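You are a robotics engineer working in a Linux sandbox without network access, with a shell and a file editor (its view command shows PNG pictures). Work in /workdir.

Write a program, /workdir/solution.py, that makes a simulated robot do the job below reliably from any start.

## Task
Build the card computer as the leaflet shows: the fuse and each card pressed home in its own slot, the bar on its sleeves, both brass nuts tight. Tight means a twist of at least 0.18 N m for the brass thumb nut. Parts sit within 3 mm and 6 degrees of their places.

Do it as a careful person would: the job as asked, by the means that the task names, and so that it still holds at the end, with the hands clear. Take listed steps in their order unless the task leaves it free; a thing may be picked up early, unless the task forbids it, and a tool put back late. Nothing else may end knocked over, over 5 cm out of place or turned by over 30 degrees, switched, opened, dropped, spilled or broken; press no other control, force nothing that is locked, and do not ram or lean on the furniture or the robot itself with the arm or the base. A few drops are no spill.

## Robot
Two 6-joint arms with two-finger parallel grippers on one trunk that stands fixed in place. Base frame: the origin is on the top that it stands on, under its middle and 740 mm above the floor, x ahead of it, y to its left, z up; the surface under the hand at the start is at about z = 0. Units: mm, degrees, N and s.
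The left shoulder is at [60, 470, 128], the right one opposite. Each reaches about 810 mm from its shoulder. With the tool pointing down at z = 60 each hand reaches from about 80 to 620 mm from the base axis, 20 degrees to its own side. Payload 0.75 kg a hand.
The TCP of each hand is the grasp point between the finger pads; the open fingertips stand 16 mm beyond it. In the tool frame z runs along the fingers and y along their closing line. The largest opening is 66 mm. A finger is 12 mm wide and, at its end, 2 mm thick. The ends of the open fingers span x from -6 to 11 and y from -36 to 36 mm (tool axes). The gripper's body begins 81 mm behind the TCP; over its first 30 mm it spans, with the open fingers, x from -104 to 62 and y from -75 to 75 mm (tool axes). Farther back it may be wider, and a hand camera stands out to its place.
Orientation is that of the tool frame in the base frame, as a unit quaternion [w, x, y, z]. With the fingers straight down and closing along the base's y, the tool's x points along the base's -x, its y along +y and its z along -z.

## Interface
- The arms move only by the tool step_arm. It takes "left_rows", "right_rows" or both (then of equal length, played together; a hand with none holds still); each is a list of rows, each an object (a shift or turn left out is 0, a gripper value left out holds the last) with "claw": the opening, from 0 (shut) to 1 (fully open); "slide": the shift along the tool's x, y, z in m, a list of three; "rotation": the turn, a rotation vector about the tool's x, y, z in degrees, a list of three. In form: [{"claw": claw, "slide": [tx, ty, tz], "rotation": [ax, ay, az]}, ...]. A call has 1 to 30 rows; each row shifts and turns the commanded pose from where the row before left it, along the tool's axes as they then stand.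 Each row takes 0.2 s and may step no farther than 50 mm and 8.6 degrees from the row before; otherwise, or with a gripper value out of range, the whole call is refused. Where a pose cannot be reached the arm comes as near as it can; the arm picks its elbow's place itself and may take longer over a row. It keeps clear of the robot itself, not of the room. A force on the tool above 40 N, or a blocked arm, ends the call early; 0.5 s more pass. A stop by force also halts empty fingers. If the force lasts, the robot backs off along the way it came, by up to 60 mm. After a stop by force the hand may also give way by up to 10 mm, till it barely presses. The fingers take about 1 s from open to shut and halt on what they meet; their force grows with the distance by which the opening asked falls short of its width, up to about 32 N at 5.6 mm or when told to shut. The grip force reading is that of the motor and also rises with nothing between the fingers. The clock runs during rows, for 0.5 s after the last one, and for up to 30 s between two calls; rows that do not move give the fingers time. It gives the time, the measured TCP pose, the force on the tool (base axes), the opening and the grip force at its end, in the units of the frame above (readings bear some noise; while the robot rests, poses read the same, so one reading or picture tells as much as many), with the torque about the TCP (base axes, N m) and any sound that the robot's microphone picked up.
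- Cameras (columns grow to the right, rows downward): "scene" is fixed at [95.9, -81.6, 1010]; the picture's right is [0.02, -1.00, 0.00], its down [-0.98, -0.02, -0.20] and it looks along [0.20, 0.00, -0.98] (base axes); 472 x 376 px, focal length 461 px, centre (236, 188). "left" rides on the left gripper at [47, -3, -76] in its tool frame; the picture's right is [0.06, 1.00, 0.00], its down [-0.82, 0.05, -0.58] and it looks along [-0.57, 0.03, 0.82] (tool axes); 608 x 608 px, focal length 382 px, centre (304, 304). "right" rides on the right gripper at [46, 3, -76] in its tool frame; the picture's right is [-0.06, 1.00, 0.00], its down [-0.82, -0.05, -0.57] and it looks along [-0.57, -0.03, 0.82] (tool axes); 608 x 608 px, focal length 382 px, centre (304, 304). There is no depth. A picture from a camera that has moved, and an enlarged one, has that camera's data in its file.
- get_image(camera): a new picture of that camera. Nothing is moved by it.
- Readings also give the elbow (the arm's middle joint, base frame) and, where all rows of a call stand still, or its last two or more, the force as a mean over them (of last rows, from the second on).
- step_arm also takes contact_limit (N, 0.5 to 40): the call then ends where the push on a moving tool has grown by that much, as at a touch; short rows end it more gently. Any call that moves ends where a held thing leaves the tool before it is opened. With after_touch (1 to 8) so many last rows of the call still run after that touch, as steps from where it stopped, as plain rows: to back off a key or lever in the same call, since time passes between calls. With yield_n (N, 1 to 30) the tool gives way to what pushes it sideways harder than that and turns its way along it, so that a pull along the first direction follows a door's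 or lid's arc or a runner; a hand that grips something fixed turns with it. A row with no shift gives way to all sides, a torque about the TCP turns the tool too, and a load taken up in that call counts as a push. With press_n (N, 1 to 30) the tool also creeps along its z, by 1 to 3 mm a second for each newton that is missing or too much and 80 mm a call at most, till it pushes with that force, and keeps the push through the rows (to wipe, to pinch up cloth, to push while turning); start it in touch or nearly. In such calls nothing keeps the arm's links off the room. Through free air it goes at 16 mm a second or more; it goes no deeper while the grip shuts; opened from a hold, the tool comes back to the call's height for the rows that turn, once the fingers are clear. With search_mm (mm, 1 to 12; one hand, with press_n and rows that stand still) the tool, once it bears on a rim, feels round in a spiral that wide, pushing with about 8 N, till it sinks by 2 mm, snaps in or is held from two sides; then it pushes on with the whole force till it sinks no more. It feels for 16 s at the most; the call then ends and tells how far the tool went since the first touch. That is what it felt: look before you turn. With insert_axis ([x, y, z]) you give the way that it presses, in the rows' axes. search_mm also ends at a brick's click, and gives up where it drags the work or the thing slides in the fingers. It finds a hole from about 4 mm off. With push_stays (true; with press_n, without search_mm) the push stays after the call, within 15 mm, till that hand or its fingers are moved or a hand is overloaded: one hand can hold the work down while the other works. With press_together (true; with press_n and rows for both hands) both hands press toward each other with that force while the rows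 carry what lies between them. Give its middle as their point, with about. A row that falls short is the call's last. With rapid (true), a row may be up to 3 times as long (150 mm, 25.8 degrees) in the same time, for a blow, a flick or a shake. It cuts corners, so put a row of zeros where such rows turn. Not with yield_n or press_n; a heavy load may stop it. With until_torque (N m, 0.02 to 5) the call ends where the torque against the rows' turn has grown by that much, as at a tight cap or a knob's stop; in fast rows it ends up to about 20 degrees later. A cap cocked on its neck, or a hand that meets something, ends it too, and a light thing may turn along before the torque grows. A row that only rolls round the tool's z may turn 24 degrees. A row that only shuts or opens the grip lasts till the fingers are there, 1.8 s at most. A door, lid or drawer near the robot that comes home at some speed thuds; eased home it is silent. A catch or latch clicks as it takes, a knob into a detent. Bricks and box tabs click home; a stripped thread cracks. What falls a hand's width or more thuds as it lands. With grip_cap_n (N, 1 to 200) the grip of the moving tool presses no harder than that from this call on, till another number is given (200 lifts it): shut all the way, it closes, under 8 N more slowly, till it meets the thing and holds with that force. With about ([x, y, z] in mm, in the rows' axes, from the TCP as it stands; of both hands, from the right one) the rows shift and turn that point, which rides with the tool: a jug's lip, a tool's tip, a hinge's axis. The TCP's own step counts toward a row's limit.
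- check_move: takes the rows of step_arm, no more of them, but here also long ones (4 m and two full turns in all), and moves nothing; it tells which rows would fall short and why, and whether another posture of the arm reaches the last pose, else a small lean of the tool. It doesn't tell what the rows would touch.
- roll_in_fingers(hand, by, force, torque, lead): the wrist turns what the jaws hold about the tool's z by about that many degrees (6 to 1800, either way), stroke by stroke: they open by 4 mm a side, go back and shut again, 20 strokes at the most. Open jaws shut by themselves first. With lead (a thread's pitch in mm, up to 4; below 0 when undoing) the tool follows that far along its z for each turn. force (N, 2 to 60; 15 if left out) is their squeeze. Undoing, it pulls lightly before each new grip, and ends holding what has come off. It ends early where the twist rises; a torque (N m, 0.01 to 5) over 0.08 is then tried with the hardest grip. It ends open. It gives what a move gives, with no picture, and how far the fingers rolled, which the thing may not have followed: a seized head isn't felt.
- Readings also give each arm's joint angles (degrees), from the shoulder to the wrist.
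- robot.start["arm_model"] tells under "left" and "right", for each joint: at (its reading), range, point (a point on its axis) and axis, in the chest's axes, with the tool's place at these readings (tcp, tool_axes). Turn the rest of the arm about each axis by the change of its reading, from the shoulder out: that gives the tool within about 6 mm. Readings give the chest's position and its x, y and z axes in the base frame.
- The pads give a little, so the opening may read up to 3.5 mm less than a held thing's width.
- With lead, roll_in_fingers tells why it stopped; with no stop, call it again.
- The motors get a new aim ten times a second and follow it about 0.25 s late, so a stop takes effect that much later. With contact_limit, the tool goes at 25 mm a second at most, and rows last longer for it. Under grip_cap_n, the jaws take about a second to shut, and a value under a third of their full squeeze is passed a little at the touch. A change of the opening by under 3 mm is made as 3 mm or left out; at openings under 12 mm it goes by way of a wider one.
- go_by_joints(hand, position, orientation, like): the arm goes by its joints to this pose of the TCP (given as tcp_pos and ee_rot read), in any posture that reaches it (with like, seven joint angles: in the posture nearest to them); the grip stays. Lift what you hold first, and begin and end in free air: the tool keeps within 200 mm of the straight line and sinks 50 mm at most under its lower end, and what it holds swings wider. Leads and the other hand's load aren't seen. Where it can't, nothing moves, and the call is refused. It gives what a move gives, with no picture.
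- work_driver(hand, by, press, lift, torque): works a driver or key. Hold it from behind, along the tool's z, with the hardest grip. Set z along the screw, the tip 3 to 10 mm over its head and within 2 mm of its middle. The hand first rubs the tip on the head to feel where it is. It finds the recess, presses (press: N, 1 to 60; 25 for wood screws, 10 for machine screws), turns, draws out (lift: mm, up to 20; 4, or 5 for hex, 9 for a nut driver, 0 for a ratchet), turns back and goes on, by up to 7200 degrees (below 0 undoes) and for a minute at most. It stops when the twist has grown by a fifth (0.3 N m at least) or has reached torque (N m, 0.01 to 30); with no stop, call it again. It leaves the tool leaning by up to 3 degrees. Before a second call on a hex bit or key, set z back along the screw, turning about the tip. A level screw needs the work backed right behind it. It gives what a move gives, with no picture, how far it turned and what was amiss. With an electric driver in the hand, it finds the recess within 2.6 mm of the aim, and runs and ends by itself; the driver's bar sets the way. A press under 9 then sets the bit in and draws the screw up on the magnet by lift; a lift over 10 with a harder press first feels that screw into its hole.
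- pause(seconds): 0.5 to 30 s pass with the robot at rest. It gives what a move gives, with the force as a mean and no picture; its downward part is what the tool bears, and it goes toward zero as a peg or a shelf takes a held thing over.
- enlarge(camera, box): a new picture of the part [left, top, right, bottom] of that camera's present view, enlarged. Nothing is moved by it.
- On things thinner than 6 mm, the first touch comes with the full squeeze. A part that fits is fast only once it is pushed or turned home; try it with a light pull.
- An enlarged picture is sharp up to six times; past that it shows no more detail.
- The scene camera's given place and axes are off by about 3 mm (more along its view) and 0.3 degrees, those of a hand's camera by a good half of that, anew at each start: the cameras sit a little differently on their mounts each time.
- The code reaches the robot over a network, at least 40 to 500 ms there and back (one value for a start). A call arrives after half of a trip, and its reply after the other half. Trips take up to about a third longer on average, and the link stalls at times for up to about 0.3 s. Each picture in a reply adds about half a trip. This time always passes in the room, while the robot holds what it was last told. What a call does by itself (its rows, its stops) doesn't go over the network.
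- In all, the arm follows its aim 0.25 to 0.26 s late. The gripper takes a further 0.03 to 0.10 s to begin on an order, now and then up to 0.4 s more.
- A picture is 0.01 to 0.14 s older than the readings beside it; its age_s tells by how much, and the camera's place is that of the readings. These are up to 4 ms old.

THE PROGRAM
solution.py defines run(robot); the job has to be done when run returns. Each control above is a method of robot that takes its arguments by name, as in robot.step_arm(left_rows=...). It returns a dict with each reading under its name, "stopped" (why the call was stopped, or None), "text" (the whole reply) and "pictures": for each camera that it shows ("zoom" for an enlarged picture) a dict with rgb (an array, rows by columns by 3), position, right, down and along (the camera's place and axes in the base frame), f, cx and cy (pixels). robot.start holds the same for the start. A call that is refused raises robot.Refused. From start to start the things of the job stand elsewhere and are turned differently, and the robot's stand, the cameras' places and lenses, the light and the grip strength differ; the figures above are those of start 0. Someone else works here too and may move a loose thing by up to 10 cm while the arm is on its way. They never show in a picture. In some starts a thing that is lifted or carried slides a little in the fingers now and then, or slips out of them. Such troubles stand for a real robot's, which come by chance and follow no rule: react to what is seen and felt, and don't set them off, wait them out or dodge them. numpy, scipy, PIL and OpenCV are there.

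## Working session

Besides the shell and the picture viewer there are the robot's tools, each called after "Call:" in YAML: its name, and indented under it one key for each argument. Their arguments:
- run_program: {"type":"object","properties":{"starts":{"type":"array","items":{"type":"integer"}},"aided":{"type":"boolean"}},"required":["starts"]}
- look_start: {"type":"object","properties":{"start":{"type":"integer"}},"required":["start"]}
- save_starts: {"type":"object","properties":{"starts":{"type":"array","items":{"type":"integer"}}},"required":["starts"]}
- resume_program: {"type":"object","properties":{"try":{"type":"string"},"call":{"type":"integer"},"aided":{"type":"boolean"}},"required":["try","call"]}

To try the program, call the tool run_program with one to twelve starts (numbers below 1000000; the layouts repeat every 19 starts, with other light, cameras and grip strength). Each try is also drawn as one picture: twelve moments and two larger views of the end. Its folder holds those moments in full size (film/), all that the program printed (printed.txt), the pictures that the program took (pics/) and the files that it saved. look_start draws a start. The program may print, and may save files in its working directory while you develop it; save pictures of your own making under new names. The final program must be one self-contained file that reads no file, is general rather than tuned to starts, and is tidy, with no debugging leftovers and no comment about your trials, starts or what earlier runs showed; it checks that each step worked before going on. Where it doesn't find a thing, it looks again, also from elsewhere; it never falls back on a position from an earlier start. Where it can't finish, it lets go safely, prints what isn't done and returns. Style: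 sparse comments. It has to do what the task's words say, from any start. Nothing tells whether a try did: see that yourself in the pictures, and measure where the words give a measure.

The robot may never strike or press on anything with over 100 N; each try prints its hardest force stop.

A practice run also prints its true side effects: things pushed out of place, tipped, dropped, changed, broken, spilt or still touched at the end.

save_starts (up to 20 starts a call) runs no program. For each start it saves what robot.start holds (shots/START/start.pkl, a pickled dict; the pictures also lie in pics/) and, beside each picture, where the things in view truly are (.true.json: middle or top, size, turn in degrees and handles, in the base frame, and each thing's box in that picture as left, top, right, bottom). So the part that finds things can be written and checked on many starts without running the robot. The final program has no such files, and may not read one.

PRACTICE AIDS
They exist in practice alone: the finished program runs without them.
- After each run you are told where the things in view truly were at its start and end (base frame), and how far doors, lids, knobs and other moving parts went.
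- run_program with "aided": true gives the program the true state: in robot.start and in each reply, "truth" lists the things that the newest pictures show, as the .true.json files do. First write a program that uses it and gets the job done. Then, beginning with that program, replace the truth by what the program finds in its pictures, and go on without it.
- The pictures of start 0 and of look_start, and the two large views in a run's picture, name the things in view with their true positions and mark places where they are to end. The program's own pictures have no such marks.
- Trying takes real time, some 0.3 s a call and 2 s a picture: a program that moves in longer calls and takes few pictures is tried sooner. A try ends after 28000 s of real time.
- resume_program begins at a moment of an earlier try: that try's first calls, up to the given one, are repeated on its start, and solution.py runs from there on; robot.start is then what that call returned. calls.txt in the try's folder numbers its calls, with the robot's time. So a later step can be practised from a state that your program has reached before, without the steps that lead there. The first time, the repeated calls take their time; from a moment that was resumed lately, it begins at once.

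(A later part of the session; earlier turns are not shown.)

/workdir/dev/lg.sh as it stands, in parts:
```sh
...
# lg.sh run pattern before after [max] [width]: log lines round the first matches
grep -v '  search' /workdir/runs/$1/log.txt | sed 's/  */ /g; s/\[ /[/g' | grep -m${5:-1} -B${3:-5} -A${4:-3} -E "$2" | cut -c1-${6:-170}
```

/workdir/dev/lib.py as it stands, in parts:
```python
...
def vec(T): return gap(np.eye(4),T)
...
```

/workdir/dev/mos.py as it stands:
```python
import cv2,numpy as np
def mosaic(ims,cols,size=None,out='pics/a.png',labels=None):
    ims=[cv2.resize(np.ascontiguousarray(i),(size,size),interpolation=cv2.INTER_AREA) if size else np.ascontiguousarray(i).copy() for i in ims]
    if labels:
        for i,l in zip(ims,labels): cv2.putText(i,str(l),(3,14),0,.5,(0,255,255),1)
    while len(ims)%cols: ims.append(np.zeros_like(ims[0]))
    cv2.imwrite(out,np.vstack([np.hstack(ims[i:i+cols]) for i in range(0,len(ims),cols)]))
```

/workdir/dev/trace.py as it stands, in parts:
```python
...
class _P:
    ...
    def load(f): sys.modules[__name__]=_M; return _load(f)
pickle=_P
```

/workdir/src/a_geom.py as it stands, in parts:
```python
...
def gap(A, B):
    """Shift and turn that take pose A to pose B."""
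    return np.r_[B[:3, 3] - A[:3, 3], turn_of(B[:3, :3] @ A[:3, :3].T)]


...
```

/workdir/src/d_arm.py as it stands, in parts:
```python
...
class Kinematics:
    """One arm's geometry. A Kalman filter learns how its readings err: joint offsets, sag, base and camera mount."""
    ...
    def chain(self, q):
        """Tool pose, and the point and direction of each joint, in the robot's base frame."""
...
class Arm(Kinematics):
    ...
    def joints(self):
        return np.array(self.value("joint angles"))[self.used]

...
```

```bash
cd /workdir; for s in 7 3 13; do echo == $s; grep -E 'lower|INSERT|PRESS|home' runs/035_start$s/log.txt | sed 's/  */ /g; s/\[ /[/g' | grep -A4 -E 'INSERT.*(card|fuse)|PRESS' | grep -v '^--' | awk '{ if ($3=="lower") { n=split($0,a," F "); m=split(a[2],b," "); s=""; for(i=(m>11?m-10:1);i<=m;i++) s=s" "b[i]; print a[1] " F" s } else print }' | head -24| cut -c1-190; done
```

```text
== 7
[49 97s] INSERT video card
[77 136s] lower 16 [-0.1 0. -4.9 -0.1 0.3 -0.1] left 4.9 F 116/2 112/2 104/2 99/12 99/11 98/12 98/10 98/12 98/11 98/12 98/6
[86 146s] lower 9 [0.3 -0. 0.2 -0.2 -0.1 -0.1] left -0.2 F 98/12 97/16 97/17 97/19 93/14 93/22 93/24 93/31 93/-1
[94 152s] home True 0.1
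[109 181s] lower 5 [0.2 -0.1 0.1 0. -0. 0.4] left -0.1 F 99/3 95/3 90/2 83/3 79/2
[116 191s] INSERT sound card
[150 236s] lower 22 [1.2 0.7 -3.4 0.3 -0.6 -0. ] left 3.5 F 91/12 91/13 91/13 91/14 91/11 91/13 91/14 90/14 90/13 90/12 90/0
[158 244s] lower 8 [0.6 0.9 0.8 0.4 -0.8 0.2] left -1.0 F 90/4 90/11 90/14 90/18 89/19 86/14 86/25 86/-1
[167 252s] home True -0.2
[185 283s] lower 9 [-0.2 -0.7 -0.3 -0.4 0.1 -0.1] left 0.3 F 100/2 95/2 91/2 85/2 84/1 83/2 82/2 82/1 81/2
[192 292s] INSERT serial card
[223 335s] lower 19 [-0.1 0.4 -4. -0.1 0.3 0.1] left 3.9 F 100/3 96/6 93/14 93/13 93/15 93/15 93/11 93/15 92/14 92/14 93/2
[233 346s] lower 10 [-0. 0.4 0.4 0.2 0.1 0.2] left -0.4 F 92/11 92/11 92/16 92/17 92/18 88/18 88/21 88/24 88/29 88/2
[242 354s] home True 0.6
[260 385s] lower 8 [-0.1 -0.5 0.6 0.1 0.1 -0.2] left -0.6 F 107/0 100/2 99/3 97/3 95/2 91/3 88/3 81/1
[267 395s] INSERT processor card
[295 432s] lower 16 [-0.4 -0.2 -4.1 -0.1 0.1 -0. ] left 4.1 F 120/2 114/3 107/3 101/12 101/11 100/14 100/13 99/13 99/14 99/14 99/7
[303 440s] lower 8 [-1.1 -0.5 0.4 -0.5 0.7 -0.1] left -0.4 F 99/15 99/18 97/15 95/19 95/24 95/28 95/33 95/2
[311 447s] home True 0.6
[327 474s] lower 6 [0.3 -0.7 0.8 0.1 -0.2 -0.1] left -0.8 F 102/2 99/3 93/3 86/2 84/2 82/3
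[334 483s] INSERT memory card
[358 516s] lower 13 [0.1 0.4 -5.2 -0.2 -0. 0.1] left 5.4 F 122/3 119/2 118/4 114/3 108/3 101/4 96/11 96/11 96/11 96/10 95/8
[366 524s] lower 8 [-0.7 -0.5 0.9 -0.6 0.2 -0. ] left -1.1 F 95/12 94/16 93/19 90/14 89/21 89/28 89/32 89/4
[374 531s] home True -0.4
== 3
[48 101s] INSERT video card
[86 151s] lower 26 [0.9 1.2 -4.4 0.2 -0.2 -0.2] left 4.4 F 95/12 95/7 95/10 95/12 94/11 94/12 94/10 94/12 94/13 94/13 94/-1
[95 161s] lower 9 [1.1 1.1 0.3 -0.2 -0. -0.4] left -0.3 F 94/7 94/11 93/16 93/17 91/14 90/13 90/18 89/24 89/-4
[103 168s] home True 0.5
[120 198s] lower 6 [-1.2 0.3 2.1 -0.1 0.1 0. ] left -2.1 F 97/2 91/2 91/2 88/2 84/2 81/2
[127 207s] INSERT sound card
[170 265s] lower 29 [1.5 1.7 -4.5 0.7 -0.8 -0.2] left 4.5 F 98/15 98/9 98/13 98/14 98/13 97/11 97/10 97/12 96/12 96/11 96/-2
[180 275s] lower 10 [1. 0.9 0.2 0.4 -0.3 -0.4] left -0.4 F 96/7 96/9 96/15 95/18 95/20 93/15 92/17 91/21 91/24 92/-3
[189 284s] home True 0.0
[204 312s] lower 5 [-0.3 0.4 0.2 0. 0.1 -0.2] left -0.2 F 103/2 96/2 93/2 86/3 84/2
[212 323s] INSERT serial card
[254 379s] lower 24 [1.4 2.3 -3.9 1. -0.4 -0. ] left 3.8 F 96/7 96/10 96/11 96/9 95/13 95/13 95/10 95/14 95/14 95/14 95/-6
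[265 391s] lower 11 [1.3 2.2 -0.2 0.1 -0.1 -0.1] left -0.1 F 95/5 95/9 95/13 94/15 94/18 94/19 94/20 94/22 93/19 91/22 91/-8
[273 398s] home True 0.6
[287 430s] lower 5 [-1.2 0.6 0.1 0. -0.1 0.2] left -0.1 F 100/2 97/2 90/2 83/3 81/1
[294 440s] INSERT processor card
[334 493s] lower 22 [1. -2.3 -8.5 -0.7 0.2 0.2] left 6.4 F 111/2 105/3 97/3 95/13 95/9 95/9 95/10 95/13 95/11 95/9 97/-3
[352 512s] lower 18 [1.1 -1.8 -1.5 0.1 0.3 -0. ] left -0.0 F 94/16 94/18 94/19 94/19 94/20 94/21 94/23 94/26 88/20 88/22 90/-11
[360 519s] home False 2.2
[360 519s] PRESS processor card
[371 548s] lower 3 [-0.7 0.8 1.3 0.1 -0. -0.1] left -1.3 F 113/2 110/3 107/2
[381 559s] lower 10 [0.5 4.5 -0.3 -0.2 0.1 -0.1] left 0.3 F 107/13 107/14 107/18 107/19 107/22 107/25 106/28 106/30 106/34 106/1
[387 566s] home True 0.2
[402 602s] lower 5 [0.7 -0.4 0. -0.2 0. 0. ] left -0.0 F 102/2 97/3 90/2 84/3 81/2
== 13
[50 103s] INSERT video card
[83 148s] lower 20 [1.2 1.5 -4.7 0.4 -0.2 -0.3] left 4.5 F 97/12 97/15 97/6 97/14 96/9 96/10 95/8 95/10 95/12 95/12 95/-2
[93 159s] lower 10 [1.4 0.7 -0.1 -0.1 0.1 -0.2] left -0.2 F 95/5 95/12 94/15 94/15 94/17 92/17 91/17 90/21 90/24 90/-5
[101 166s] home True 0.9
[115 198s] lower 5 [-1. 0.2 -0. 0.1 -0.2 0.1] left 0.0 F 103/3 98/2 92/3 86/3 83/4
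[122 208s] INSERT sound card
[173 270s] lower 40 [2. -5.6 -7.5 -2.2 -0.3 -0. ] left 5.1 F 96/8 96/11 96/12 96/11 96/2 95/6 96/7 96/15 95/16 95/11 98/-20
[196 294s] lower 23 [1.7 -6.1 -6.6 -2.3 -0.6 0.1] left 5.7 F 96/7 96/11 96/12 96/6 96/12 96/11 96/8 96/12 96/14 96/12 97/-20
[203 299s] home False 6.2
[203 299s] PRESS sound card
[215 324s] lower 4 [-2. 0.6 1.2 -0.1 0.5 -0.1] left -1.2 F 117/2 113/3 111/12 111/11
[232 342s] lower 17 [5.5 7.7 -6.1 -0.1 0.6 -0.1] left 5.6 F 111/26 111/27 111/30 111/32 111/34 111/35 111/34 111/36 111/36 111/37 111/0
[238 349s] home False 5.5
[238 349s] PRESS sound card
[245 359s] lower 3 [-1.1 1.1 -0. 0.1 0.2 -0. ] left 0.0 F 115/3 114/2 112/2
[259 373s] lower 14 [0.4 1.1 -0.1 -0.3 0.4 -0.2] left -0.3 F 110/17 110/19 110/20 106/17 106/21 106/23 105/26 105/28 105/30 105/34 106/3
[265 381s] home False 3.2
[265 381s] PRESS sound card
[272 390s] lower 3 [-0.1 0.4 1.3 0. -0.1 -0. ] left -1.3 F 113/3 110/2 108/3
[286 404s] lower 14 [2.2 3. -0.4 -0. 0.2 -0.1] left -0.3 F 105/16 105/18 105/19 105/21 105/21 105/25 105/27 105/29 105/30 105/34 106/0
[292 412s] home False 2.9
[292 412s] TROUBLE in install the sound card doesn't go home
[327 473s] PRESS sound card
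[336 498s] lower 3 [-0.8 0.2 0. -0.1 0.2 -0.1] left -0.0 F 110/1 108/3 106/2
```

```bash
cd /workdir; grep -h -E 'TEXT|STOP' runs/035_start*/log.txt | sed 's/^\[[0-9]* [0-9]*s\] *//; s/[0-9.]\+/N/g' | cut -c1-330 | sort | uniq -c | sort -rn | head -20; grep -c 'take that pose' runs/035_start*/log.txt; grep -m2 -B3 -A2 'take that pose' runs/035_start13/log.txt runs/035_start8/log.txt | cut -c1-420
```

```text
     13 TEXT right hand out of reach, approached as far as the arm can: row N (row N: the arm would meet the robot's body; short by N mm and N degrees)
      3 TEXT right hand out of reach, approached as far as the arm can: row N (row N: the arm can't take that pose from this posture; short by N mm and N degrees)
      3 TEXT right hand out of reach, approached as far as the arm can: row N (row N: joint N at its end (N is at the shoulder); short by N mm and N degrees)
      2 TEXT left hand out of reach, approached as far as the arm can: row N (row N: the arm can't take that pose from this posture; short by N mm and N degrees)
      2 STOP stopped in row N (right hand): the torque grew by the amount asked; the commanded pose is now the measured one
      1 TEXT right hand out of reach, approached as far as the arm can: row N (row N: the arm is stretched; short by N mm and N degrees)
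      1 TEXT heard: thud
      1 STOP stopped in row N (right hand): the held thing left the tool; the commanded pose is now the measured one
      1 STOP stopped in row N (right hand): the force on the tool passed its limit at N N (the readings are from after the stop); the commande
runs/035_start0/log.txt:2
runs/035_start1/log.txt:0
runs/035_start11/log.txt:0
runs/035_start13/log.txt:0
runs/035_start16/log.txt:0
runs/035_start18/log.txt:0
runs/035_start3/log.txt:0
runs/035_start4/log.txt:0
runs/035_start5/log.txt:0
runs/035_start7/log.txt:0
runs/035_start8/log.txt:2
runs/035_start9/log.txt:1
runs/035_start8/log.txt-[219 396s]   inspect f008 0.84 281 2 held moved [-0.4 -0.2  0.1  0.1  0.   0.2] at [79.  -0.3 54.8  0.   0.1 -0. ]
runs/035_start8/log.txt-[240 425s]   lower 21 [ 1.2  2.1 -5.6  0.4 -0.4 -0.1] left 5.8 F 124/2 120/2 116/1 114/3 110/1 105/2 97/1 93/6 92/11 92/8 92/13 92/8 92/12 92/8 92/11 92/13 92/10 92/12 92/10 92/13 91/-4
runs/035_start8/log.txt-[255 443s]   lower 15 [ 0.7  2.3 -5.9 -0.7  0.4  0.3] left 4.6 F 91/-0 91/6 91/10 91/14 91/16 91/17 90/20 90/21 90/22 90/24 90/25 90/26 90/26 90/27 92/-11
runs/035_start8/log.txt:[256 445s]    TEXT right hand out of reach, approached as far as the arm can: row 1 (row 1: the arm can't take that pose from this posture; short by 0.0 mm and 4.0 degrees)
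runs/035_start8/log.txt-[261 453s]   lift 5 [-0.5 -0.4 31.5 -0.9  0.  -0.1]
runs/035_start8/log.txt-[264 453s]   fit f009 0.82 191 2 at [80.1  1.1 20.4  2.7 -0.9  0.3]
--
runs/035_start8/log.txt-[570 930s]   inspect f021 0.76 254 2 held moved [ 0.2 -0.   0.   0.   0.2  0.1] at [-48.6   0.8  53.6   0.    0.3  -0.1]
runs/035_start8/log.txt-[595 964s]   lower 25 [ 1.   1.6 -4.6  0.6 -0.2 -0.3] left 4.5 F 126/1 124/2 122/1 120/1 120/2 117/0 116/3 112/2 106/3 99/3 95/11 95/15 95/14 95/7 95/15 95/9 95/9 94/10 94/10 94/9 94/11 93/12 93/12 93/12 93/-7
runs/035_start8/log.txt-[604 975s]   lower 9 [ 0.6  1.4 -0.8 -0.2  0.2 -0. ] left 0.5 F 93/4 93/9 93/13 93/16 92/18 92/16 90/19 89/20 89/-9
runs/035_start8/log.txt:[605 977s]    TEXT right hand out of reach, approached as far as the arm can: row 1 (row 1: the arm can't take that pose from this posture; short by 0.0 mm and 3.0 degrees)
runs/035_start8/log.txt-[609 984s]   lift 4 [-2.4 -1.7 31.1 -0.6 -0.3 -0.5]
runs/035_start8/log.txt-[612 984s]   fit f022 0.66 176 2 at [-48.    0.3  15.1   1.2  -0.8   0.4]
```

```bash
cd /workdir; awk '$1>=236 && $1<=275 {printf "%d trail", $1; for(i=4;i<=9;i++) printf " %5.1f", $i-$(i+6); printf "  q"; for(i=10;i<=15;i++) printf " %5.1f",$i; printf "  F %5.1f %5.1f %5.1f  T %5.2f %5.2f %5.2f  p %5.1f %5.1f %5.1f\n",$16,$17,$18,$19,$20,$21,$22,$23,$24}' runs/035_start8/joints.txt; sed -n 255,258p runs/035_start8/calls.txt | cut -c1-300
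```

```text
236 trail  -0.1   1.4   0.5  -0.6   0.6  -0.1  q  37.9  23.5  87.3  23.8  55.3 116.9  F  -3.1  -2.1   9.7  T  0.37 -0.17  0.00  p  79.9  -8.5  91.6
237 trail   0.0   1.4   0.6  -0.7   0.5  -0.1  q  37.9  23.5  87.3  23.9  55.4 116.8  F  -1.8  -2.6  11.6  T  0.25 -0.09 -0.06  p  79.9  -8.5  91.5
238 trail   0.0   1.3   0.8  -0.8   0.4  -0.0  q  37.9  23.6  87.2  23.9  55.6 116.8  F  -2.1  -3.4  10.1  T  0.29 -0.19 -0.07  p  80.0  -8.5  91.5
239 trail   0.1   1.3   1.0  -0.8   0.3  -0.0  q  37.9  23.6  87.2  23.9  55.6 116.8  F   0.3  -1.9  12.8  T  0.24 -0.07 -0.02  p  80.0  -8.5  91.5
240 trail   0.0   0.1   0.2  -0.9   1.3   0.6  q  37.9  23.8  86.7  23.3  56.6 117.3  F   5.9   7.4  -4.5  T  0.38 -0.34 -0.05  p  79.2  -9.6  91.4
241 trail   0.0   0.4   0.6  -0.7   0.7   0.3  q  37.9  23.8  86.7  23.3  56.6 117.2  F   3.7   3.0  -0.5  T  0.29 -0.25 -0.04  p  79.3  -9.6  91.4
242 trail   0.0   0.6   0.8  -0.6   0.4   0.1  q  37.9  23.8  86.7  23.3  56.6 117.2  F   2.9   2.6   5.6  T  0.06  0.00  0.02  p  79.3  -9.6  91.4
243 trail   0.0   0.6   1.1  -0.5   0.1  -0.1  q  37.9  23.8  86.8  23.4  56.4 117.1  F   5.8   3.7  10.0  T  0.00  0.02  0.08  p  79.4  -9.7  91.0
244 trail  -0.0   0.9   1.2  -0.7   0.1  -0.1  q  37.8  23.7  87.1  23.7  56.0 116.9  F   3.8   1.8  14.4  T -0.16  0.00  0.04  p  79.2  -9.5  90.7
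245 trail  -0.1   1.0   1.3  -0.7   0.0  -0.1  q  37.8  23.5  87.4  23.8  55.7 116.6  F   3.6   1.8  15.6  T -0.15  0.05  0.08  p  79.1  -9.6  90.6
246 trail  -0.1   1.3   1.4  -0.8   0.1  -0.0  q  37.8  23.4  87.8  24.1  55.2 116.3  F   5.8   3.5  17.2  T -0.10  0.04  0.04  p  79.0  -9.6  90.5
247 trail  -0.1   1.5   1.5  -0.9  -0.0  -0.0  q  37.8  23.3  88.0  24.3  54.9 116.0  F   4.0   1.1  19.7  T -0.10  0.07  0.11  p  79.0  -9.6  90.4
248 trail  -0.1   1.7   1.6  -0.9  -0.1  -0.2  q  37.7  23.1  88.3  24.5  54.5 115.9  F   2.6   2.2  20.9  T -0.07  0.08  0.07  p  79.1  -9.7  90.4
249 trail  -0.2   1.8   1.8  -0.9  -0.2  -0.3  q  37.7  23.0  88.5  24.6  54.2 115.6  F   3.2   1.7  22.4  T -0.08  0.09  0.09  p  79.1  -9.7  90.3
250 trail  -0.2   2.1   1.8  -1.2  -0.0  -0.1  q  37.6  22.8  89.0  25.1  53.6 115.2  F   2.8   1.9  23.8  T -0.05  0.11  0.09  p  79.1  -9.8  90.2
251 trail  -0.2   2.3   1.8  -1.3   0.1   0.0  q  37.6  22.7  89.4  25.3  53.1 114.8  F   5.0   2.8  24.7  T -0.05  0.10  0.13  p  79.1  -9.8  90.2
252 trail  -0.2   2.3   2.1  -1.4  -0.1  -0.1  q  37.6  22.7  89.4  25.5  53.1 114.7  F   3.0   2.5  26.2  T -0.03  0.11  0.10  p  79.2  -9.8  90.1
253 trail  -0.2   2.3   2.2  -1.5  -0.2  -0.1  q  37.5  22.7  89.5  25.7  53.0 114.5  F   3.1   2.6  26.5  T -0.01  0.15  0.14  p  79.2  -9.8  90.1
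254 trail  -0.2   2.4   2.1  -1.5   0.1   0.1  q  37.5  22.5  89.9  25.8  52.5 114.2  F   5.3   5.8  26.8  T  0.03  0.08  0.15  p  79.0  -9.9  90.0
255 trail  -0.4  -0.3   1.0  -1.4   2.5   0.4  q  37.7  22.8  88.5  24.3  54.5 116.3  F  18.5  25.3 -11.4  T  0.37 -0.39 -0.11  p  78.8 -11.0  91.5
257 trail   0.1   0.1  -3.2  -2.5   4.9   2.5  q  37.2  21.3  91.9  24.4  52.7 114.8  F   6.5   4.2   0.3  T -0.06  0.10  0.09  p  74.8 -21.3  86.8
258 trail   0.4   0.8  -4.2  -2.1   5.1   2.2  q  37.4  21.3  89.9  23.4  54.6 116.5  F  -1.5  -1.4  -2.4  T  0.10 -0.07 -0.08  p  76.9 -18.5  96.2
259 trail   0.2   1.0  -4.2  -1.9   5.1   1.9  q  37.9  21.3  87.2  22.6  56.7 118.3  F  -0.7  -1.7  -3.2  T  0.08 -0.11 -0.01  p  78.2 -12.4 109.4
260 trail   0.3   0.6  -4.6  -1.9   5.3   2.0  q  37.9  21.2  85.8  22.1  58.7 119.1  F   0.8  -0.3  -3.7  T  0.08 -0.09 -0.06  p  78.3 -12.1 116.4
261 trail   0.3   0.7  -4.7  -1.8   5.2   2.0  q  38.0  21.0  84.9  21.9  59.7 119.5  F  -0.7   0.1  -2.5  T  0.08 -0.06 -0.04  p  78.7 -11.5 122.8
265 trail   0.2   1.5  -6.0  -1.5   5.7   1.8  q  38.0  19.0  80.3  20.6  65.8 122.2  F  -0.5  -0.6  -2.9  T  0.11 -0.04 -0.03  p  77.0 -12.1 161.4
267 trail   0.2   4.1  -5.5  -0.3   5.8  -0.6  q  45.6  27.4  64.8   1.8  80.1 -44.0  F   2.0   1.0   2.8  T -0.13  0.12  0.01  p  77.6   1.2 157.2
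270 trail  -0.0   3.4  -4.6  -0.4   5.2  -0.5  q  46.0  32.9  60.4   1.7  84.3 -44.8  F  -1.9  -2.0   1.5  T  0.03  0.09 -0.04  p  77.9   5.7 130.4
271 trail  -0.1   3.1  -4.6  -0.5   5.5  -0.6  q  45.9  32.9  62.7   1.5  81.9 -44.6  F   0.4   2.0   2.9  T -0.10  0.15  0.01  p  78.7   4.2 118.8
272 trail  -0.1   2.9  -4.4  -0.5   5.2  -0.5  q  45.8  32.9  62.4   1.5  82.5 -44.8  F   0.2   0.9   1.6  T -0.06  0.11 -0.03  p  79.0   2.8 120.3
273 trail   0.0   2.8  -4.2  -0.7   5.1  -0.4  q  45.7  32.9  63.1   1.6  81.7 -44.9  F   1.8   1.8   2.8  T -0.06  0.13 -0.01  p  79.2   2.7 116.8
274 trail   0.0   2.8  -4.0  -0.5   5.0  -0.4  q  45.7  32.9  63.5   1.4  81.1 -44.8  F   1.9   1.7   2.6  T -0.09  0.12  0.01  p  79.7   2.5 114.3
275 trail   0.1   2.6  -4.0  -0.5   4.9  -0.3  q  45.7  33.0  63.9   1.4  80.9 -44.8  F   2.4   2.8   7.0  T -0.13  0.15 -0.03  p  79.2   1.9 111.9
255 443.2 s step_arm
256 445.2 s step_arm
257 446.4 s step_arm
258 448.2 s step_arm
```

```bash
cd /workdir/dev; cat > k8.py <<'E'
from lib import *
for s,calls in ((8,(239,240,254,255,257,258,261,265,267,270,603,604,606,607,609)),):
    st=pickle.load(open(f'/workdir/shots/{s}/start.pkl','rb')); d=np.loadtxt(f'/workdir/runs/035_start{s}/joints.txt'); Ks=[Kinematics(st,n) for n in('right','left')]
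    for r in d:
        if r[0] in calls:
            K=Ks[int(r[1])]; print(int(r[0]),'aim-reading',gap(K.chain(r[9:15])[0],K.chain(r[3:9])[0]),'reading',vec(K.chain(r[9:15])[0])[:3],K.chain(r[9:15])[0][:3,2])
E
python3 k8.py
```

```text
239 aim-reading [ -4.99  -5.73 -18.27  -2.13   1.57   0.49] reading [ 419.7  -105.89   91.75] [ 0.    0.42 -0.91]
240 aim-reading [-4.2  -4.64 -4.28 -1.48  1.11  0.3 ] reading [ 418.9  -106.99   91.66] [-0.01  0.41 -0.91]
254 aim-reading [ -7.78 -13.42 -34.43  -3.89   2.84   0.36] reading [ 418.71 -107.3    90.25] [ 0.02  0.45 -0.89]
255 aim-reading [ -7.57 -12.32  -5.78  -2.56   1.94   0.73] reading [ 418.5  -108.39   91.76] [ 0.01  0.43 -0.9 ]
257 aim-reading [ 0.02 -2.09 11.38 -2.16  1.14  0.61] reading [ 414.51 -118.79   87.05] [ 0.02  0.43 -0.9 ]
258 aim-reading [ 0.97  2.19 11.98 -1.83  1.09  0.85] reading [ 416.61 -115.89   96.46] [ 0.02  0.42 -0.91]
261 aim-reading [ 1.96  1.88 15.89 -1.57  0.71  0.69] reading [ 418.51 -108.79  123.16] [ 0.01  0.42 -0.91]
265 aim-reading [ 3.56  2.48 16.62 -1.57  0.71  0.69] reading [ 416.9  -109.39  161.86] [ 0.01  0.42 -0.91]
267 aim-reading [ 0.74  1.36 -7.91 -3.36  2.78  0.95] reading [417.39 -95.56 157.61] [ 0.07  0.12 -0.99]
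270 aim-reading [ 0.86 -1.85 -6.72 -3.12  2.4   0.61] reading [417.69 -91.05 130.61] [ 0.01  0.05 -1.  ]
603 aim-reading [ -8.73 -11.03 -15.17  -5.41   4.35   1.03] reading [ 290.89 -104.32   89.17] [ 0.    0.27 -0.96]
604 aim-reading [ -8.43 -10.43   1.64  -4.9    4.03   0.98] reading [ 290.59 -104.91   89.57] [-0.    0.26 -0.97]
606 aim-reading [-2.22 -1.09 15.01 -4.13  3.55  1.27] reading [ 287.49 -112.62   87.76] [ 0.01  0.26 -0.97]
607 aim-reading [-0.99  2.14 17.01 -3.9   3.3   1.32] reading [ 288.69 -110.41   95.77] [ 0.01  0.25 -0.97]
609 aim-reading [ 2.13  3.61 17.15 -3.65  3.23  1.23] reading [ 288.68 -106.31  120.97] [ 0.    0.25 -0.97]
```

```bash
cd /workdir; for s in 7 11 1 4 8 18 3 5 13; do echo == $s; sed 's/  */ /g; s/\[ /[/g' runs/035_start$s/log.txt | awk '/INSERT (sleeve|bar|nut)/{on=1; printf "%s %s:", $1, $4; next} /FETCH|SURVEY|SCREW/{if(on) print ""; on=0} on&&/ lower /{for(i=1;i<=NF;i++) if($i=="left") printf " %s(%s)", $(i+1), $4} on&&/TROUBLE/{printf " TROUBLE"} on&&/ home /{printf " home %s %s", $4, $5}' | cut -c1-200; done
```

```text
== 7
[614 sleeve: 1.8(28) home True 0.5
[682 sleeve: 0.5(28) home True -9.3
[751 bar: 2.9(14) 0.1(9) home True -0.2
[865 nut: 5.4(12)
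[975 nut: 10.8(10) 5.6(16)
== 11
[595 sleeve: 1.5(27) home True -0.5
[667 sleeve: 101.9(12) 103.1(13) 3.5(43) 13.2(42) 102.6(10) 103.1(10) 102.7(11) 102.0(15) TROUBLE 3.2(15)
[1030 sleeve: 88.5(13) 102.0(13) 102.4(14) 103.8(19) 3.1(40) 2.9(47) 102.9(10) 102.7(19) TROUBLE 24.1(9)
== 1
[1100 sleeve: 0.9(23) home True -0.3
[1167 sleeve: TROUBLE 24.1(9)
== 4
[816 sleeve: 2.1(26) home True 0.7
[888 sleeve: 88.7(11) 2.1(27) home True 0.7
[978 bar: 18.1(16) 18.6(18) 15.5(25) 15.6(19) TROUBLE
== 8
== 18
== 3
== 5
== 13
```

```bash
cd /workdir; sed 's/  */ /g; s/\[ /[/g' runs/035_start4/log.txt | grep -v search | awk '/FETCH bar/{on=1} on{print} /TROUBLE/&&on{exit}' | cut -c1-215
```

```text
[957 1462s] FETCH bar
[957 1462s] plan bar 0.50 right True pick [32.4 7.2 123. 5.9 59.8 28.8] lean 10 put [50. 16.3 92.8 6.9 79.1 45.6] lean 10 
[959 1468s] travel miss [-5.5 1.1 9.1]
[964 1478s] locate right False [-0. 0. 0. -0. -0. 0.]
[964 1478s] confirm True moved [-0.4 -0.3 0.6 -0. -0. 0. ] at [0.9 -148.2 14.4 0.1 -0. -2.6]
[966 1483s] settle True 2 [-0.5 0.8 -0.2 0.2 -0.2 0.1]
[967 1483s] locate right False [-0. 0. 0. -0. -0. 0.]
[967 1483s] confirm True moved [-0.5 -0.2 0.7 0. -0.1 -0. ] at [0.3 -148.4 15.1 0.1 -0.1 -2.6]
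[973 1490s] lower 5 [-0.3 0.2 -0.1 0.2 -0.3 -0. ] left 0.1 F 49/4 46/3 39/2 32/2 30/3
[974 1492s] claw 0 19.20 33.00
[978 1496s] lift 4 [-0.2 -0.2 16.3 -0.5 0.4 -0. ]
[978 1496s] INSERT bar
[981 1507s] watch True [-148.4 202.2 229. ]
[984 1507s] inspect f034 0.93 134 2 held moved [-0.7 0.1 0.6 0.5 0.1 0.1] at [2.7 1.2 142.7 -0.2 -0.4 0.1]
[986 1512s] settle True 2 [0.2 0.1 -0.1 0.1 -0. -0. ]
[989 1512s] inspect f035 0.95 133 2 held moved [-0.1 -0.1 0.2 0.1 0. -0.1] at [-0.1 -0.1 120.4 -0.2 0.1 0.1]
[1005 1528s] lower 16 [1. -0.4 -18.3 -0. -0.2 0.4] left 18.1 F 132/2 127/1 125/1 124/10 123/12 123/10 123/9 123/11 123/8 124/10 124/10 123/13 124/12 124/8 123/10 124/6
[1009 1533s] lift 4 [0.4 -0.5 16.6 -1.5 0.5 -0.5]
[1012 1533s] inspect f036 0.95 133 2 held moved [0. 0. -0.5 0.6 -1.4 -0.1] at [-0.6 -0.4 125.9 -2.2 -0.8 -0.7]
[1014 1538s] settle True 2 [0.3 0.4 2.1 0.3 -0.1 -0.1]
[1017 1538s] inspect f037 0.93 135 2 held moved [-0.1 -0.1 0.1 0.1 -0. 0. ] at [-0.3 -0.5 118.3 -0.4 0.1 0.1]
[1035 1556s] lower 18 [1.1 4.1 -19.4 1.2 -0.7 1. ] left 18.6 F 131/0 127/1 126/1 124/7 124/6 124/7 124/12 124/7 124/10 124/11 124/6 124/10 124/10 124/9 124/11 124/11 124/11 124/-2
[1038 1560s] lift 3 [1.2 0. 14.7 -0.9 0.1 0.2]
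[1041 1560s] inspect f038 0.96 134 2 held moved [-0. 0. -0.2 -0.2 -1.6 0.7] at [0.2 -4.3 124.8 -2. -0.8 -1.4]
[1043 1565s] settle True 2 [-0.5 0.1 -1.6 -0.2 0.1 -0.1]
[1045 1565s] inspect f039 0.96 135 2 held moved [0. 0. 0.2 0. 0. 0. ] at [0.4 -0.1 121.8 0.2 -0.1 0.1]
[1070 1590s] lower 25 [1.4 0.1 -16. 0.7 -0.5 0.5] left 15.5 F 132/1 127/1 126/2 124/0 124/4 124/5 124/10 123/8 123/13 122/14 122/10 122/11 121/10 121/14 121/13 121/11 121/12 120/13 120/13 120/16 120/14 120/16 120/14
[1074 1594s] lift 4 [-0.3 -0.1 19.1 -1.2 0.6 0.4]
[1077 1594s] inspect f040 0.94 114 2 held moved [0.4 -0. -1.6 -0.4 -11.7 -0.1] at [-1. -0.5 127. -1.4 -10.6 -0.1]
[1079 1599s] settle True 2 [-0.2 -0.5 0.6 -0. 0. -0.1]
[1081 1599s] inspect f041 0.95 111 2 held moved [-0. -0. 0.1 -0. -0.2 -0.1] at [0.2 0.5 119.8 0.1 -0.2 0.2]
[1100 1619s] lower 19 [0.6 0.6 -14.3 1.1 -0.4 0.6] left 15.6 F 129/2 124/2 123/0 122/1 122/8 121/8 121/6 121/10 121/11 120/12 119/9 119/9 118/13 118/12 118/12 118/12 118/14 118/12 117/-1
[1104 1623s] lift 4 [-2.1 1.1 18.4 -1.2 1.1 0.8]
[1106 1623s] inspect f042 0.86 110 2 held moved [0.8 -0.1 -0.9 -1.2 -15.5 -0.5] at [-2.7 0.1 124.2 -0.9 -14. 0.2]
[1107 1625s] STOP stopped in row 5 (right hand): the held thing left the tool; the commanded pose is now the measured one
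[1107 1625s] TROUBLE in settle the right arm was stopped on its way (stopped in row 5 (right hand): the held thing left the tool; the commanded pose is now the measured one)
```

```bash
cd /workdir; sed 's/  */ /g; s/\[ /[/g' runs/035_start7/log.txt | grep -v search | awk '/FETCH bar/{on=1} on{print} /FETCH nut/&&on{exit}' | cut -c1-215
```

```text
[730 1082s] FETCH bar
[730 1082s] plan bar 0.40 right True pick [18.3 8.5 120.6 8. 60.3 22. ] lean 10 put [39.3 15.1 94.2 9.3 78.7 37.4] lean 10 
[736 1098s] locate right False [-0. 0. 0. 0. -0. -0.]
[736 1098s] confirm True moved [14.2 -1.3 0.6 -0. -0. -0.2] at [11.7 -155.9 14.9 0.1 -0. -7. ]
[739 1105s] settle True 3 [0.5 1.1 2.1 0.1 -0.3 0.3]
[740 1105s] locate right False [-0. 0. 0. 0. 0. 0.]
[740 1105s] confirm True moved [-0.7 0.2 0.2 -0. -0. -0. ] at [10.9 -155.7 15. 0.1 -0. -7. ]
[746 1113s] lower 5 [0.1 -0.1 0.5 -0. 0.1 -0.2] left -0.5 F 50/2 44/3 38/3 33/2 29/3
[747 1114s] claw 0 19.20 28.30
[751 1119s] lift 4 [0.4 0.5 16. -0.5 0.9 -0.3]
[751 1119s] INSERT bar
[754 1130s] watch True [-151.5 204.1 225.1]
[757 1130s] inspect f030 0.92 131 2 held moved [-1.1 0.1 0.5 0.5 -0.2 -0. ] at [-1.1 1.7 145.7 -0.3 -1.5 -0. ]
[759 1135s] settle True 2 [-0.3 -0.4 -1.6 -0.3 0.1 -0.2]
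[762 1135s] inspect f031 0.95 132 2 held moved [0.1 -0. 0.3 -0. 0.1 0. ] at [0.1 0.4 121.8 0.3 0. 0.2]
[776 1152s] lower 14 [1.3 0.6 -2.1 0. -0.3 0.1] left 2.9 F 131/1 129/2 126/2 125/2 123/1 120/1 114/2 109/3 108/10 108/15 108/12 108/13 108/15 107/1
[781 1158s] lift 5 [1.1 0.4 32. -1.5 1.2 -0.7]
[784 1158s] inspect f032 0.91 133 2 held moved [-0. 0. -0.4 0.1 -1.3 -0.2] at [-0.3 -0.5 125. -1.6 0.1 -0.6]
[786 1164s] settle True 2 [0.4 -0.5 1.9 0.3 -0.3 -0. ]
[789 1164s] inspect f033 0.92 133 2 held moved [0. -0.1 0. -0. -0. 0.1] at [-0.5 0.4 118.6 -0.3 0.2 -0.1]
[798 1175s] lower 9 [1. 0.8 -0.4 0.1 -0.1 -0. ] left 0.1 F 131/1 129/2 126/1 123/2 120/1 113/1 106/3 105/8 105/-4
[803 1182s] lift 4 [0.8 0.5 30. -0.6 0.5 -0.6]
[806 1182s] fit f034 0.89 156 2 at [-0.3 -0.2 90.3 0. -0.1 -0. ]
[806 1182s] home True -0.2
[806 1182s] SNAP w10
[806 1182s] FETCH nut
```

```bash
cd /workdir; python3 - <<'E'
import json,glob
d=json.load(open(glob.glob('shots/4/pics/*scene*.true.json')[0]))
for t in (d if isinstance(d,list) else d.get('things',d)):
    if any(k in json.dumps(t) for k in ('bar','rod','sleeve')): print(json.dumps(t)[:260])
E
python3 -c "
import cv2
im=cv2.imread('/workdir/runs/035_start4/f035.jpg'); print(im.shape)"
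```

```text
{"name": "holding bar", "centre": [291.0, -296.0, 18.0], "size": [20.0, 248.0, 8.0], "yaw": -93.0, "tilt": 0, "foot_top_z": [14.0, 22.0], "box": [236, 189, 292, 233]}
{"name": "spacer sleeve", "centre": [399.0, 63.0, 46.0], "size": [14.0, 14.0, 81.0], "yaw": 92.0, "tilt": 0, "foot_top_z": [6.0, 87.0], "box": [85, 225, 97, 262]}
{"name": "spacer sleeve", "centre": [401.0, 18.0, 46.0], "size": [14.0, 14.0, 81.0], "yaw": 92.0, "tilt": 0, "foot_top_z": [6.0, 87.0], "box": [107, 216, 117, 237]}
(608, 1216, 3)
```

View /workdir/runs/035_start4/f035.jpg

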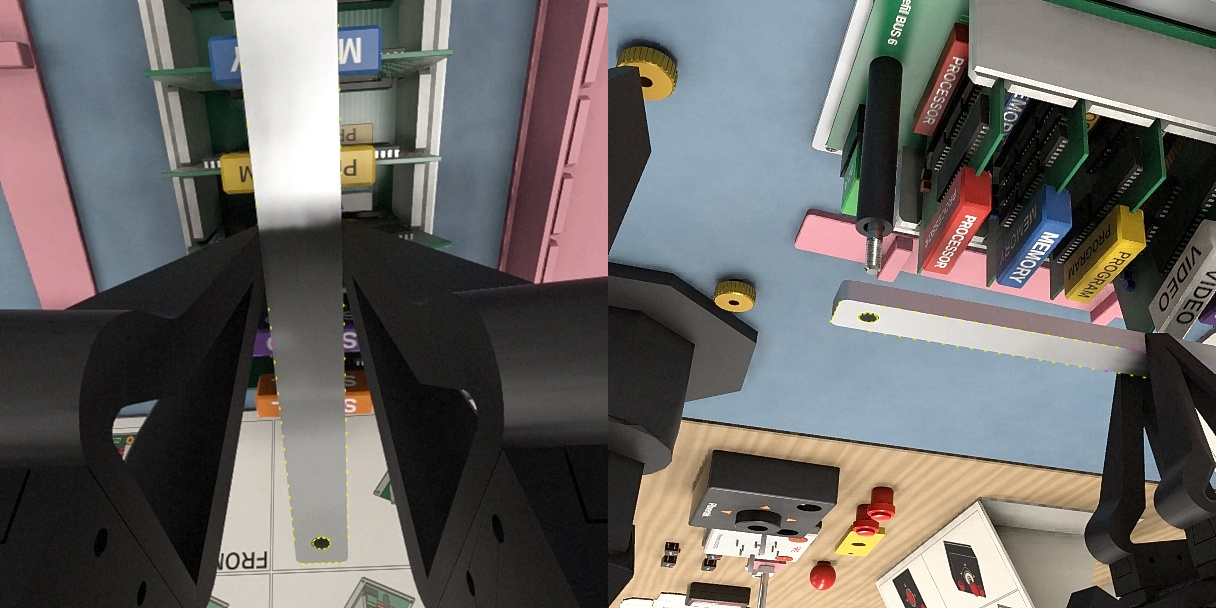

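```bash
cd /workdir; cat src/c_vision.py
```

```text
# ---------------------------------------------------------------- fitting models to pictures

class View:
    """A picture, the camera's pose, and the solids that hide part of it."""

    def __init__(self, picture, pose, blinds=(), gains=1.0):
        self.rgb = np.clip(picture["rgb"] * gains, 0, 255).astype(np.uint8)
        self.tones = cv2.GaussianBlur(16 * np.sqrt(self.rgb.astype(np.float32)), (0, 0), 0.9)
        self.f = picture["f"]
        self.centre = np.array([picture["cx"], picture["cy"]]) - 0.5
        self.size = np.array(self.rgb.shape[1::-1])
        self.pose = pose
        self.blinds = list(blinds)

    def project(self, points):
        local = apply(inv(self.pose), points)
        depth = np.maximum(local[..., 2], 1e-3)
        return local[..., :2] / depth[..., None] * self.f + self.centre, depth

    def rays(self, pixels):
        flat = (pixels - self.centre) / self.f
        return unit(np.c_[flat, np.ones(len(flat))]) @ self.pose[:3, :3].T

    def shows(self, points, margin=4):
        pixels, depth = self.project(points)
        inside = (depth > 15) & (pixels > margin).all(1) & (pixels < self.size - margin).all(1)
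        for shape, place in self.blinds:
            sight = apply(inv(self.pose), points[inside])
            hit = shape.cast(place, np.zeros(3), unit(sight))[0]
            inside[inside] = hit > norm(sight, axis=1)
        return inside

    def render(self, scene, pixels):
        rays = self.rays(pixels)
        distance = np.full(len(rays), np.inf)
        colour = np.tile(np.array(BENCH, float), (len(rays), 1))
        for shape, pose in scene:
            d, c = shape.cast(pose, self.pose[:3, 3], rays)
            nearer = d < distance
            distance[nearer], colour[nearer] = d[nearer], c[nearer]
        return distance, colour

    def sample(self, image, pixels):
        pixels = pixels.astype(np.float32)
        return cv2.remap(image, pixels[..., 0], pixels[..., 1], cv2.INTER_LINEAR, borderMode=cv2.BORDER_REPLICATE)

    def mask(self, tint):
        return tinted(self.rgb, *TINTS[tint])

    def blobs(self, tint):
        """Convex outlines of the patches of a tint."""
        mask, found = self.mask(tint), []
        for closing, opening in ((3, 1), (3, 5), (11, 3)):
            patches = cv2.morphologyEx(mask, cv2.MORPH_CLOSE, np.ones((closing, closing)))
            patches = cv2.morphologyEx(patches, cv2.MORPH_OPEN, np.ones((opening, opening)))
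            contours = cv2.findContours(patches, cv2.RETR_LIST, cv2.CHAIN_APPROX_SIMPLE)[0]
            hulls = [outline(c[:, 0]) for c in contours if cv2.contourArea(c, True) < -25]
            found += [h for h in hulls if all(overlap(h, other) < 0.8 for other in found)]
        return found

    def at_height(self, pixel, z):
        ray = self.rays(np.array([pixel]))[0]
        return self.pose[:3, 3] + ray * (z - self.pose[2, 3]) / min(ray[2], -0.05)


def tinted(rgb, hues, saturations, values):
    hue, saturation, value = cv2.split(cv2.cvtColor(cv2.GaussianBlur(rgb, (0, 0), 0.7).astype(np.float32), cv2.COLOR_RGB2HSV))
    return (((hue - hues[0]) % 360 <= hues[1] - hues[0]) & (saturation >= saturations[0]) & (saturation <= saturations[1])
            & (value >= values[0]) & (value <= values[1])).astype(np.uint8)


def white_balance(pictures):
    """Channel gains that give the bench its usual colour."""
    bench = np.vstack([p["rgb"][tinted(p["rgb"], (180, 235), (0.1, 0.5), (60, 220)) > 0] for p in pictures])
    return BENCH / np.median(bench, axis=0) if len(bench) > 5000 else np.ones(3)


def outline(pixels):
    return cv2.convexHull(np.float32(pixels))[:, 0]


def middle(hull):
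    m = cv2.moments(hull)
    return np.array([m["m10"], m["m01"]]) / m["m00"] if m["m00"] > 1 else hull.mean(0)


def overlap(a, b):
    both = max(cv2.intersectConvexConvex(a, b)[0], 0)
    return both / max(cv2.contourArea(a) + cv2.contourArea(b) - both, both, 1)


def expected_edges(view, shape, pose, scene):
    """Points on the model's visible edges, with the colour steps that each may show."""
    eye = view.pose[:3, 3]
    a, b = apply(pose, shape.edges[:, 0]), apply(pose, shape.edges[:, 1])
    normals = shape.edges[:, 2:] @ pose[:3, :3].T
    facing = (normals * (eye - a)[:, None]).sum(2) > 0
    crease = (normals[:, 0] * normals[:, 1]).sum(1) < 0.6
    usable = np.where(crease, facing.any(1), facing[:, 0] != facing[:, 1])
    span = norm(np.cross(b - a, unit(eye - a)), axis=1) * view.f / norm(eye - (a + b) / 2, axis=1)
    count = np.where(usable, np.minimum(np.round(span / 6 + 0.25), 40), 0).astype(int)
    edge = np.repeat(np.arange(len(a)), count)
    rank = np.arange(len(edge)) - np.repeat(np.cumsum(count) - count, count)
    along = 0.05 + 0.9 * (rank + 0.5) / count[edge]
    points = a[edge] + (b - a)[edge] * along[:, None]
    keep = view.shows(points)
    edge, along, points = edge[keep], along[keep], points[keep]
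    pixels = view.project(points)[0]
    tangent = unit(view.project(points + 0.1 * unit(b - a)[edge])[0] - pixels)
    across = tangent[:, ::-1] * [-1, 1]
    distance, colour = view.render([(shape, pose)] + scene, np.vstack([pixels + 1.2 * across, pixels - 1.2 * across]))
    tones = 16 * np.sqrt(np.where(np.isinf(distance)[:, None, None], BACKDROPS, colour[:, None])).reshape(2, -1, len(BACKDROPS), 3)
    own = norm(points - eye, axis=1)
    step = tones[0] - tones[1]
    step[points[:, 2] < 85, 2] = 0      # only raised things are seen against the leaflet
    keep = (distance.reshape(2, -1).min(0) > own - 2.5 - 0.015 * own) & (norm(step[:, 0], axis=1) > 24)
    return edge[keep], along[keep], points[keep], across[keep], unit(step[keep])


def edge_candidates(view, points, across, step, reach):
    """Offsets (px) and strengths of the best matching steps across each expected edge."""
    pixels, depth = view.project(points)
    limit = np.maximum(reach * view.f / depth, 2.5)
    half = min(int(limit.max()) + 3, 120)
    offsets = np.arange(-half, half + 1.0)
    line = pixels[:, None] + across[:, None] * offsets[:, None]
    side = across[:, None, ::-1] * [1.5, -1.5]
    profile = sum(view.sample(view.tones, line + k * side) for k in (-1, 0, 1)) / 3
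    change = (profile[:, 2:] - profile[:, :-2]) / 2
    response = (change @ step.transpose(0, 2, 1)).max(2)
    left, mid, right = response[:, :-2], response[:, 1:-1], response[:, 2:]
    likeness = mid / (norm(change[:, 1:-1], axis=2) + 1e-6)
    peak = (mid >= left) & (mid > right) & (mid > 2.5) & (np.abs(offsets[2:-2]) < limit[:, None])
    strength = np.where(peak, likeness ** 2 * mid / (np.abs(mid) + 10), 0)
    exact = offsets[2:-2] + np.where(peak, 0.5 * (left - right) / np.minimum(left - 2 * mid + right, -1e-6), 0)
    best = np.argsort(-strength, axis=1)[:, :5]
    return np.take_along_axis(exact, best, 1), np.take_along_axis(strength, best, 1)


SCATTERED = np.random.default_rng(0).normal(size=(500, 10)) * np.linspace(0.3, 1.4, 500)[:, None]


class Fit:
    def __init__(self, pose, score=0.0, count=0, information=None):
        self.pose, self.score, self.count, self.information = pose, score, count, information


def fit_model(shape, guess, views, scene, spread, pivot=None, reach=6.0):
    """Moves the model from the guess until its edges lie on those in the pictures.

    spread is the guess's standard deviation along and about the axes of the pivot, or its covariance.
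    Two views may each be shifted a little to agree. The score is the share of the expected edges that were found.
    """
    pivot = guess if pivot is None else pivot
    spread = spread if np.ndim(spread) == 2 else np.diag(np.square(np.array(spread, float)))
    prior = inv(block_diag(spread, np.eye(2 * len(views)) * (0.3 if len(views) > 1 else 1e-6)))
    x = np.zeros(len(prior))

    def posed(state, k=None):
        pose = pivot @ frame(*state[:6]) @ inv(pivot) @ guess
        return pose if k is None else moved(pose, views[k].pose[:3, :2] @ state[6 + 2 * k:8 + 2 * k])

    stages = [reach] + [r for r in (7.0, 3.0, 1.5) if r < 0.8 * reach] + [1.2]
    for stage, radius in enumerate(stages):
        rows = []
        for k, view in enumerate(views):
            pose = posed(x, k)
            edge, _, points, across, step = expected_edges(view, shape, pose, scene)
            if len(edge) < 3:
                continue
            pixels, depth = view.project(points)
            shifted = [view.project(apply(posed(x + d, k) @ inv(pose), points))[0] for d in 0.01 * np.eye(len(x))]
            slope = np.stack([((s - pixels) * across).sum(1) / 0.01 for s in shifted], 1)
            found, strength = edge_candidates(view, points, across, step, radius)
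            scale = depth / view.f
            weight = 1 / ((0.6 * scale) ** 2 + (0.12 ** 2 + (0.35 * scale) ** 2) * np.bincount(edge)[edge])
            rows.append((slope * scale[:, None], found * scale[:, None], strength, scale, weight))
        if sum(len(r[0]) for r in rows) < 12:
            return Fit(guess)
        J, found, strength, scale, weight = (np.concatenate(c) for c in zip(*rows))

        def support(dx, blur):
            miss = found - (J @ dx)[:, None]
            return strength * np.exp(-0.5 * (miss / np.maximum(blur, 0.8 * scale)[:, None]) ** 2)

        def merit(dx, blur):
            return support(dx, blur).max(1) @ np.sqrt(weight) * np.exp(-0.01 * (x + dx) @ prior @ (x + dx))

        def refined(dx):
            for blur in np.geomspace(radius / 4, radius / 9, 6):
                share = support(dx, blur)
                share /= share.sum(1, keepdims=True) + 0.08
                information = J.T @ (J * (share.sum(1) * weight)[:, None])
                dx = np.linalg.solve(information + prior, J.T @ ((share * found).sum(1) * weight) - prior @ x)
            return dx, information

        starts = [np.zeros(len(x))]
        if stage == 0:
            starts += sorted(SCATTERED[:, :len(x)] @ np.linalg.cholesky(inv(prior)).T, key=lambda d: -merit(d, radius / 7))[:12]
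        dx, information = max(map(refined, starts), key=lambda r: merit(r[0], radius / 12))
        x = x + dx
    close = np.abs(found - (J @ dx)[:, None]) < np.maximum(0.45, 1.3 * scale)[:, None]
    return Fit(posed(x), (close & (strength > 0.15)).any(1).mean(), len(J), information[:6, :6])


def board_guesses(view):
    """Poses of the board, the likeliest first, from pairs of its coloured slot labels."""
    labels = [(np.array([x - 9, 5, 20]), [view.at_height(middle(b), 20) for b in view.blobs(name)])
              for name, x in SLOT_X.items() if name != "video"]
    guesses = []
    for (a, seen_a), (b, seen_b) in itertools.combinations([l for l in labels if l[1]], 2):
        for p, q in itertools.product(seen_a, seen_b):
            scale = norm(q - p) / norm(b - a)
            if norm(b - a) > 60 and 0.8 < scale < 1.25:
                T = frame(*(p + q) / 2, rz=np.degrees(np.arctan2(*(q - p)[1::-1])))
                misses = [norm(seen - apply(T, scale * (c - (a + b) / 2)), axis=1).min() for c, seen in labels if seen]
                guesses.append((np.exp(-np.square(misses) / 100).sum(), T @ frame(*-(a + b) / 2)))
    best = [T for votes, T in sorted(guesses, key=lambda g: -g[0])[:2] if votes > 2.6]
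    return [T @ frame(y=y) for T in best for y in (0, -18, 18)]


def part_guesses(part, view, scene):
    """Resting poses in which the part would cover a patch of its tint that the scene doesn't account for."""
    guesses, body = [], part.shape.pieces[0].points
    for blob in view.blobs(part.tint):
        centre, area, trials = middle(blob), cv2.contourArea(blob), []
        if tinted(view.render(scene, centre[None])[1][None], *TINTS[part.tint]).any():
            continue
        for restings in part.restings:
            for resting in restings:
                own = apply(resting, body.mean(0))
                pose = moved(resting, view.at_height(centre, own[2]) - own)
                hull = outline(view.project(apply(pose, body))[0])
                if resting is restings[0] and not 0.15 < area / max(cv2.contourArea(hull), 1) < 4:
                    break
                trials.append((overlap(hull, blob), pose))
        trials.sort(key=lambda t: -t[0])
        kept = []
        for match, pose in trials:
            if match > max(0.4, 0.75 * trials[0][0]) and all(norm(gap(pose, T)[3:]) > 50 for _, T in kept):
                kept.append((match, pose))
        guesses += kept
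    return guesses
```

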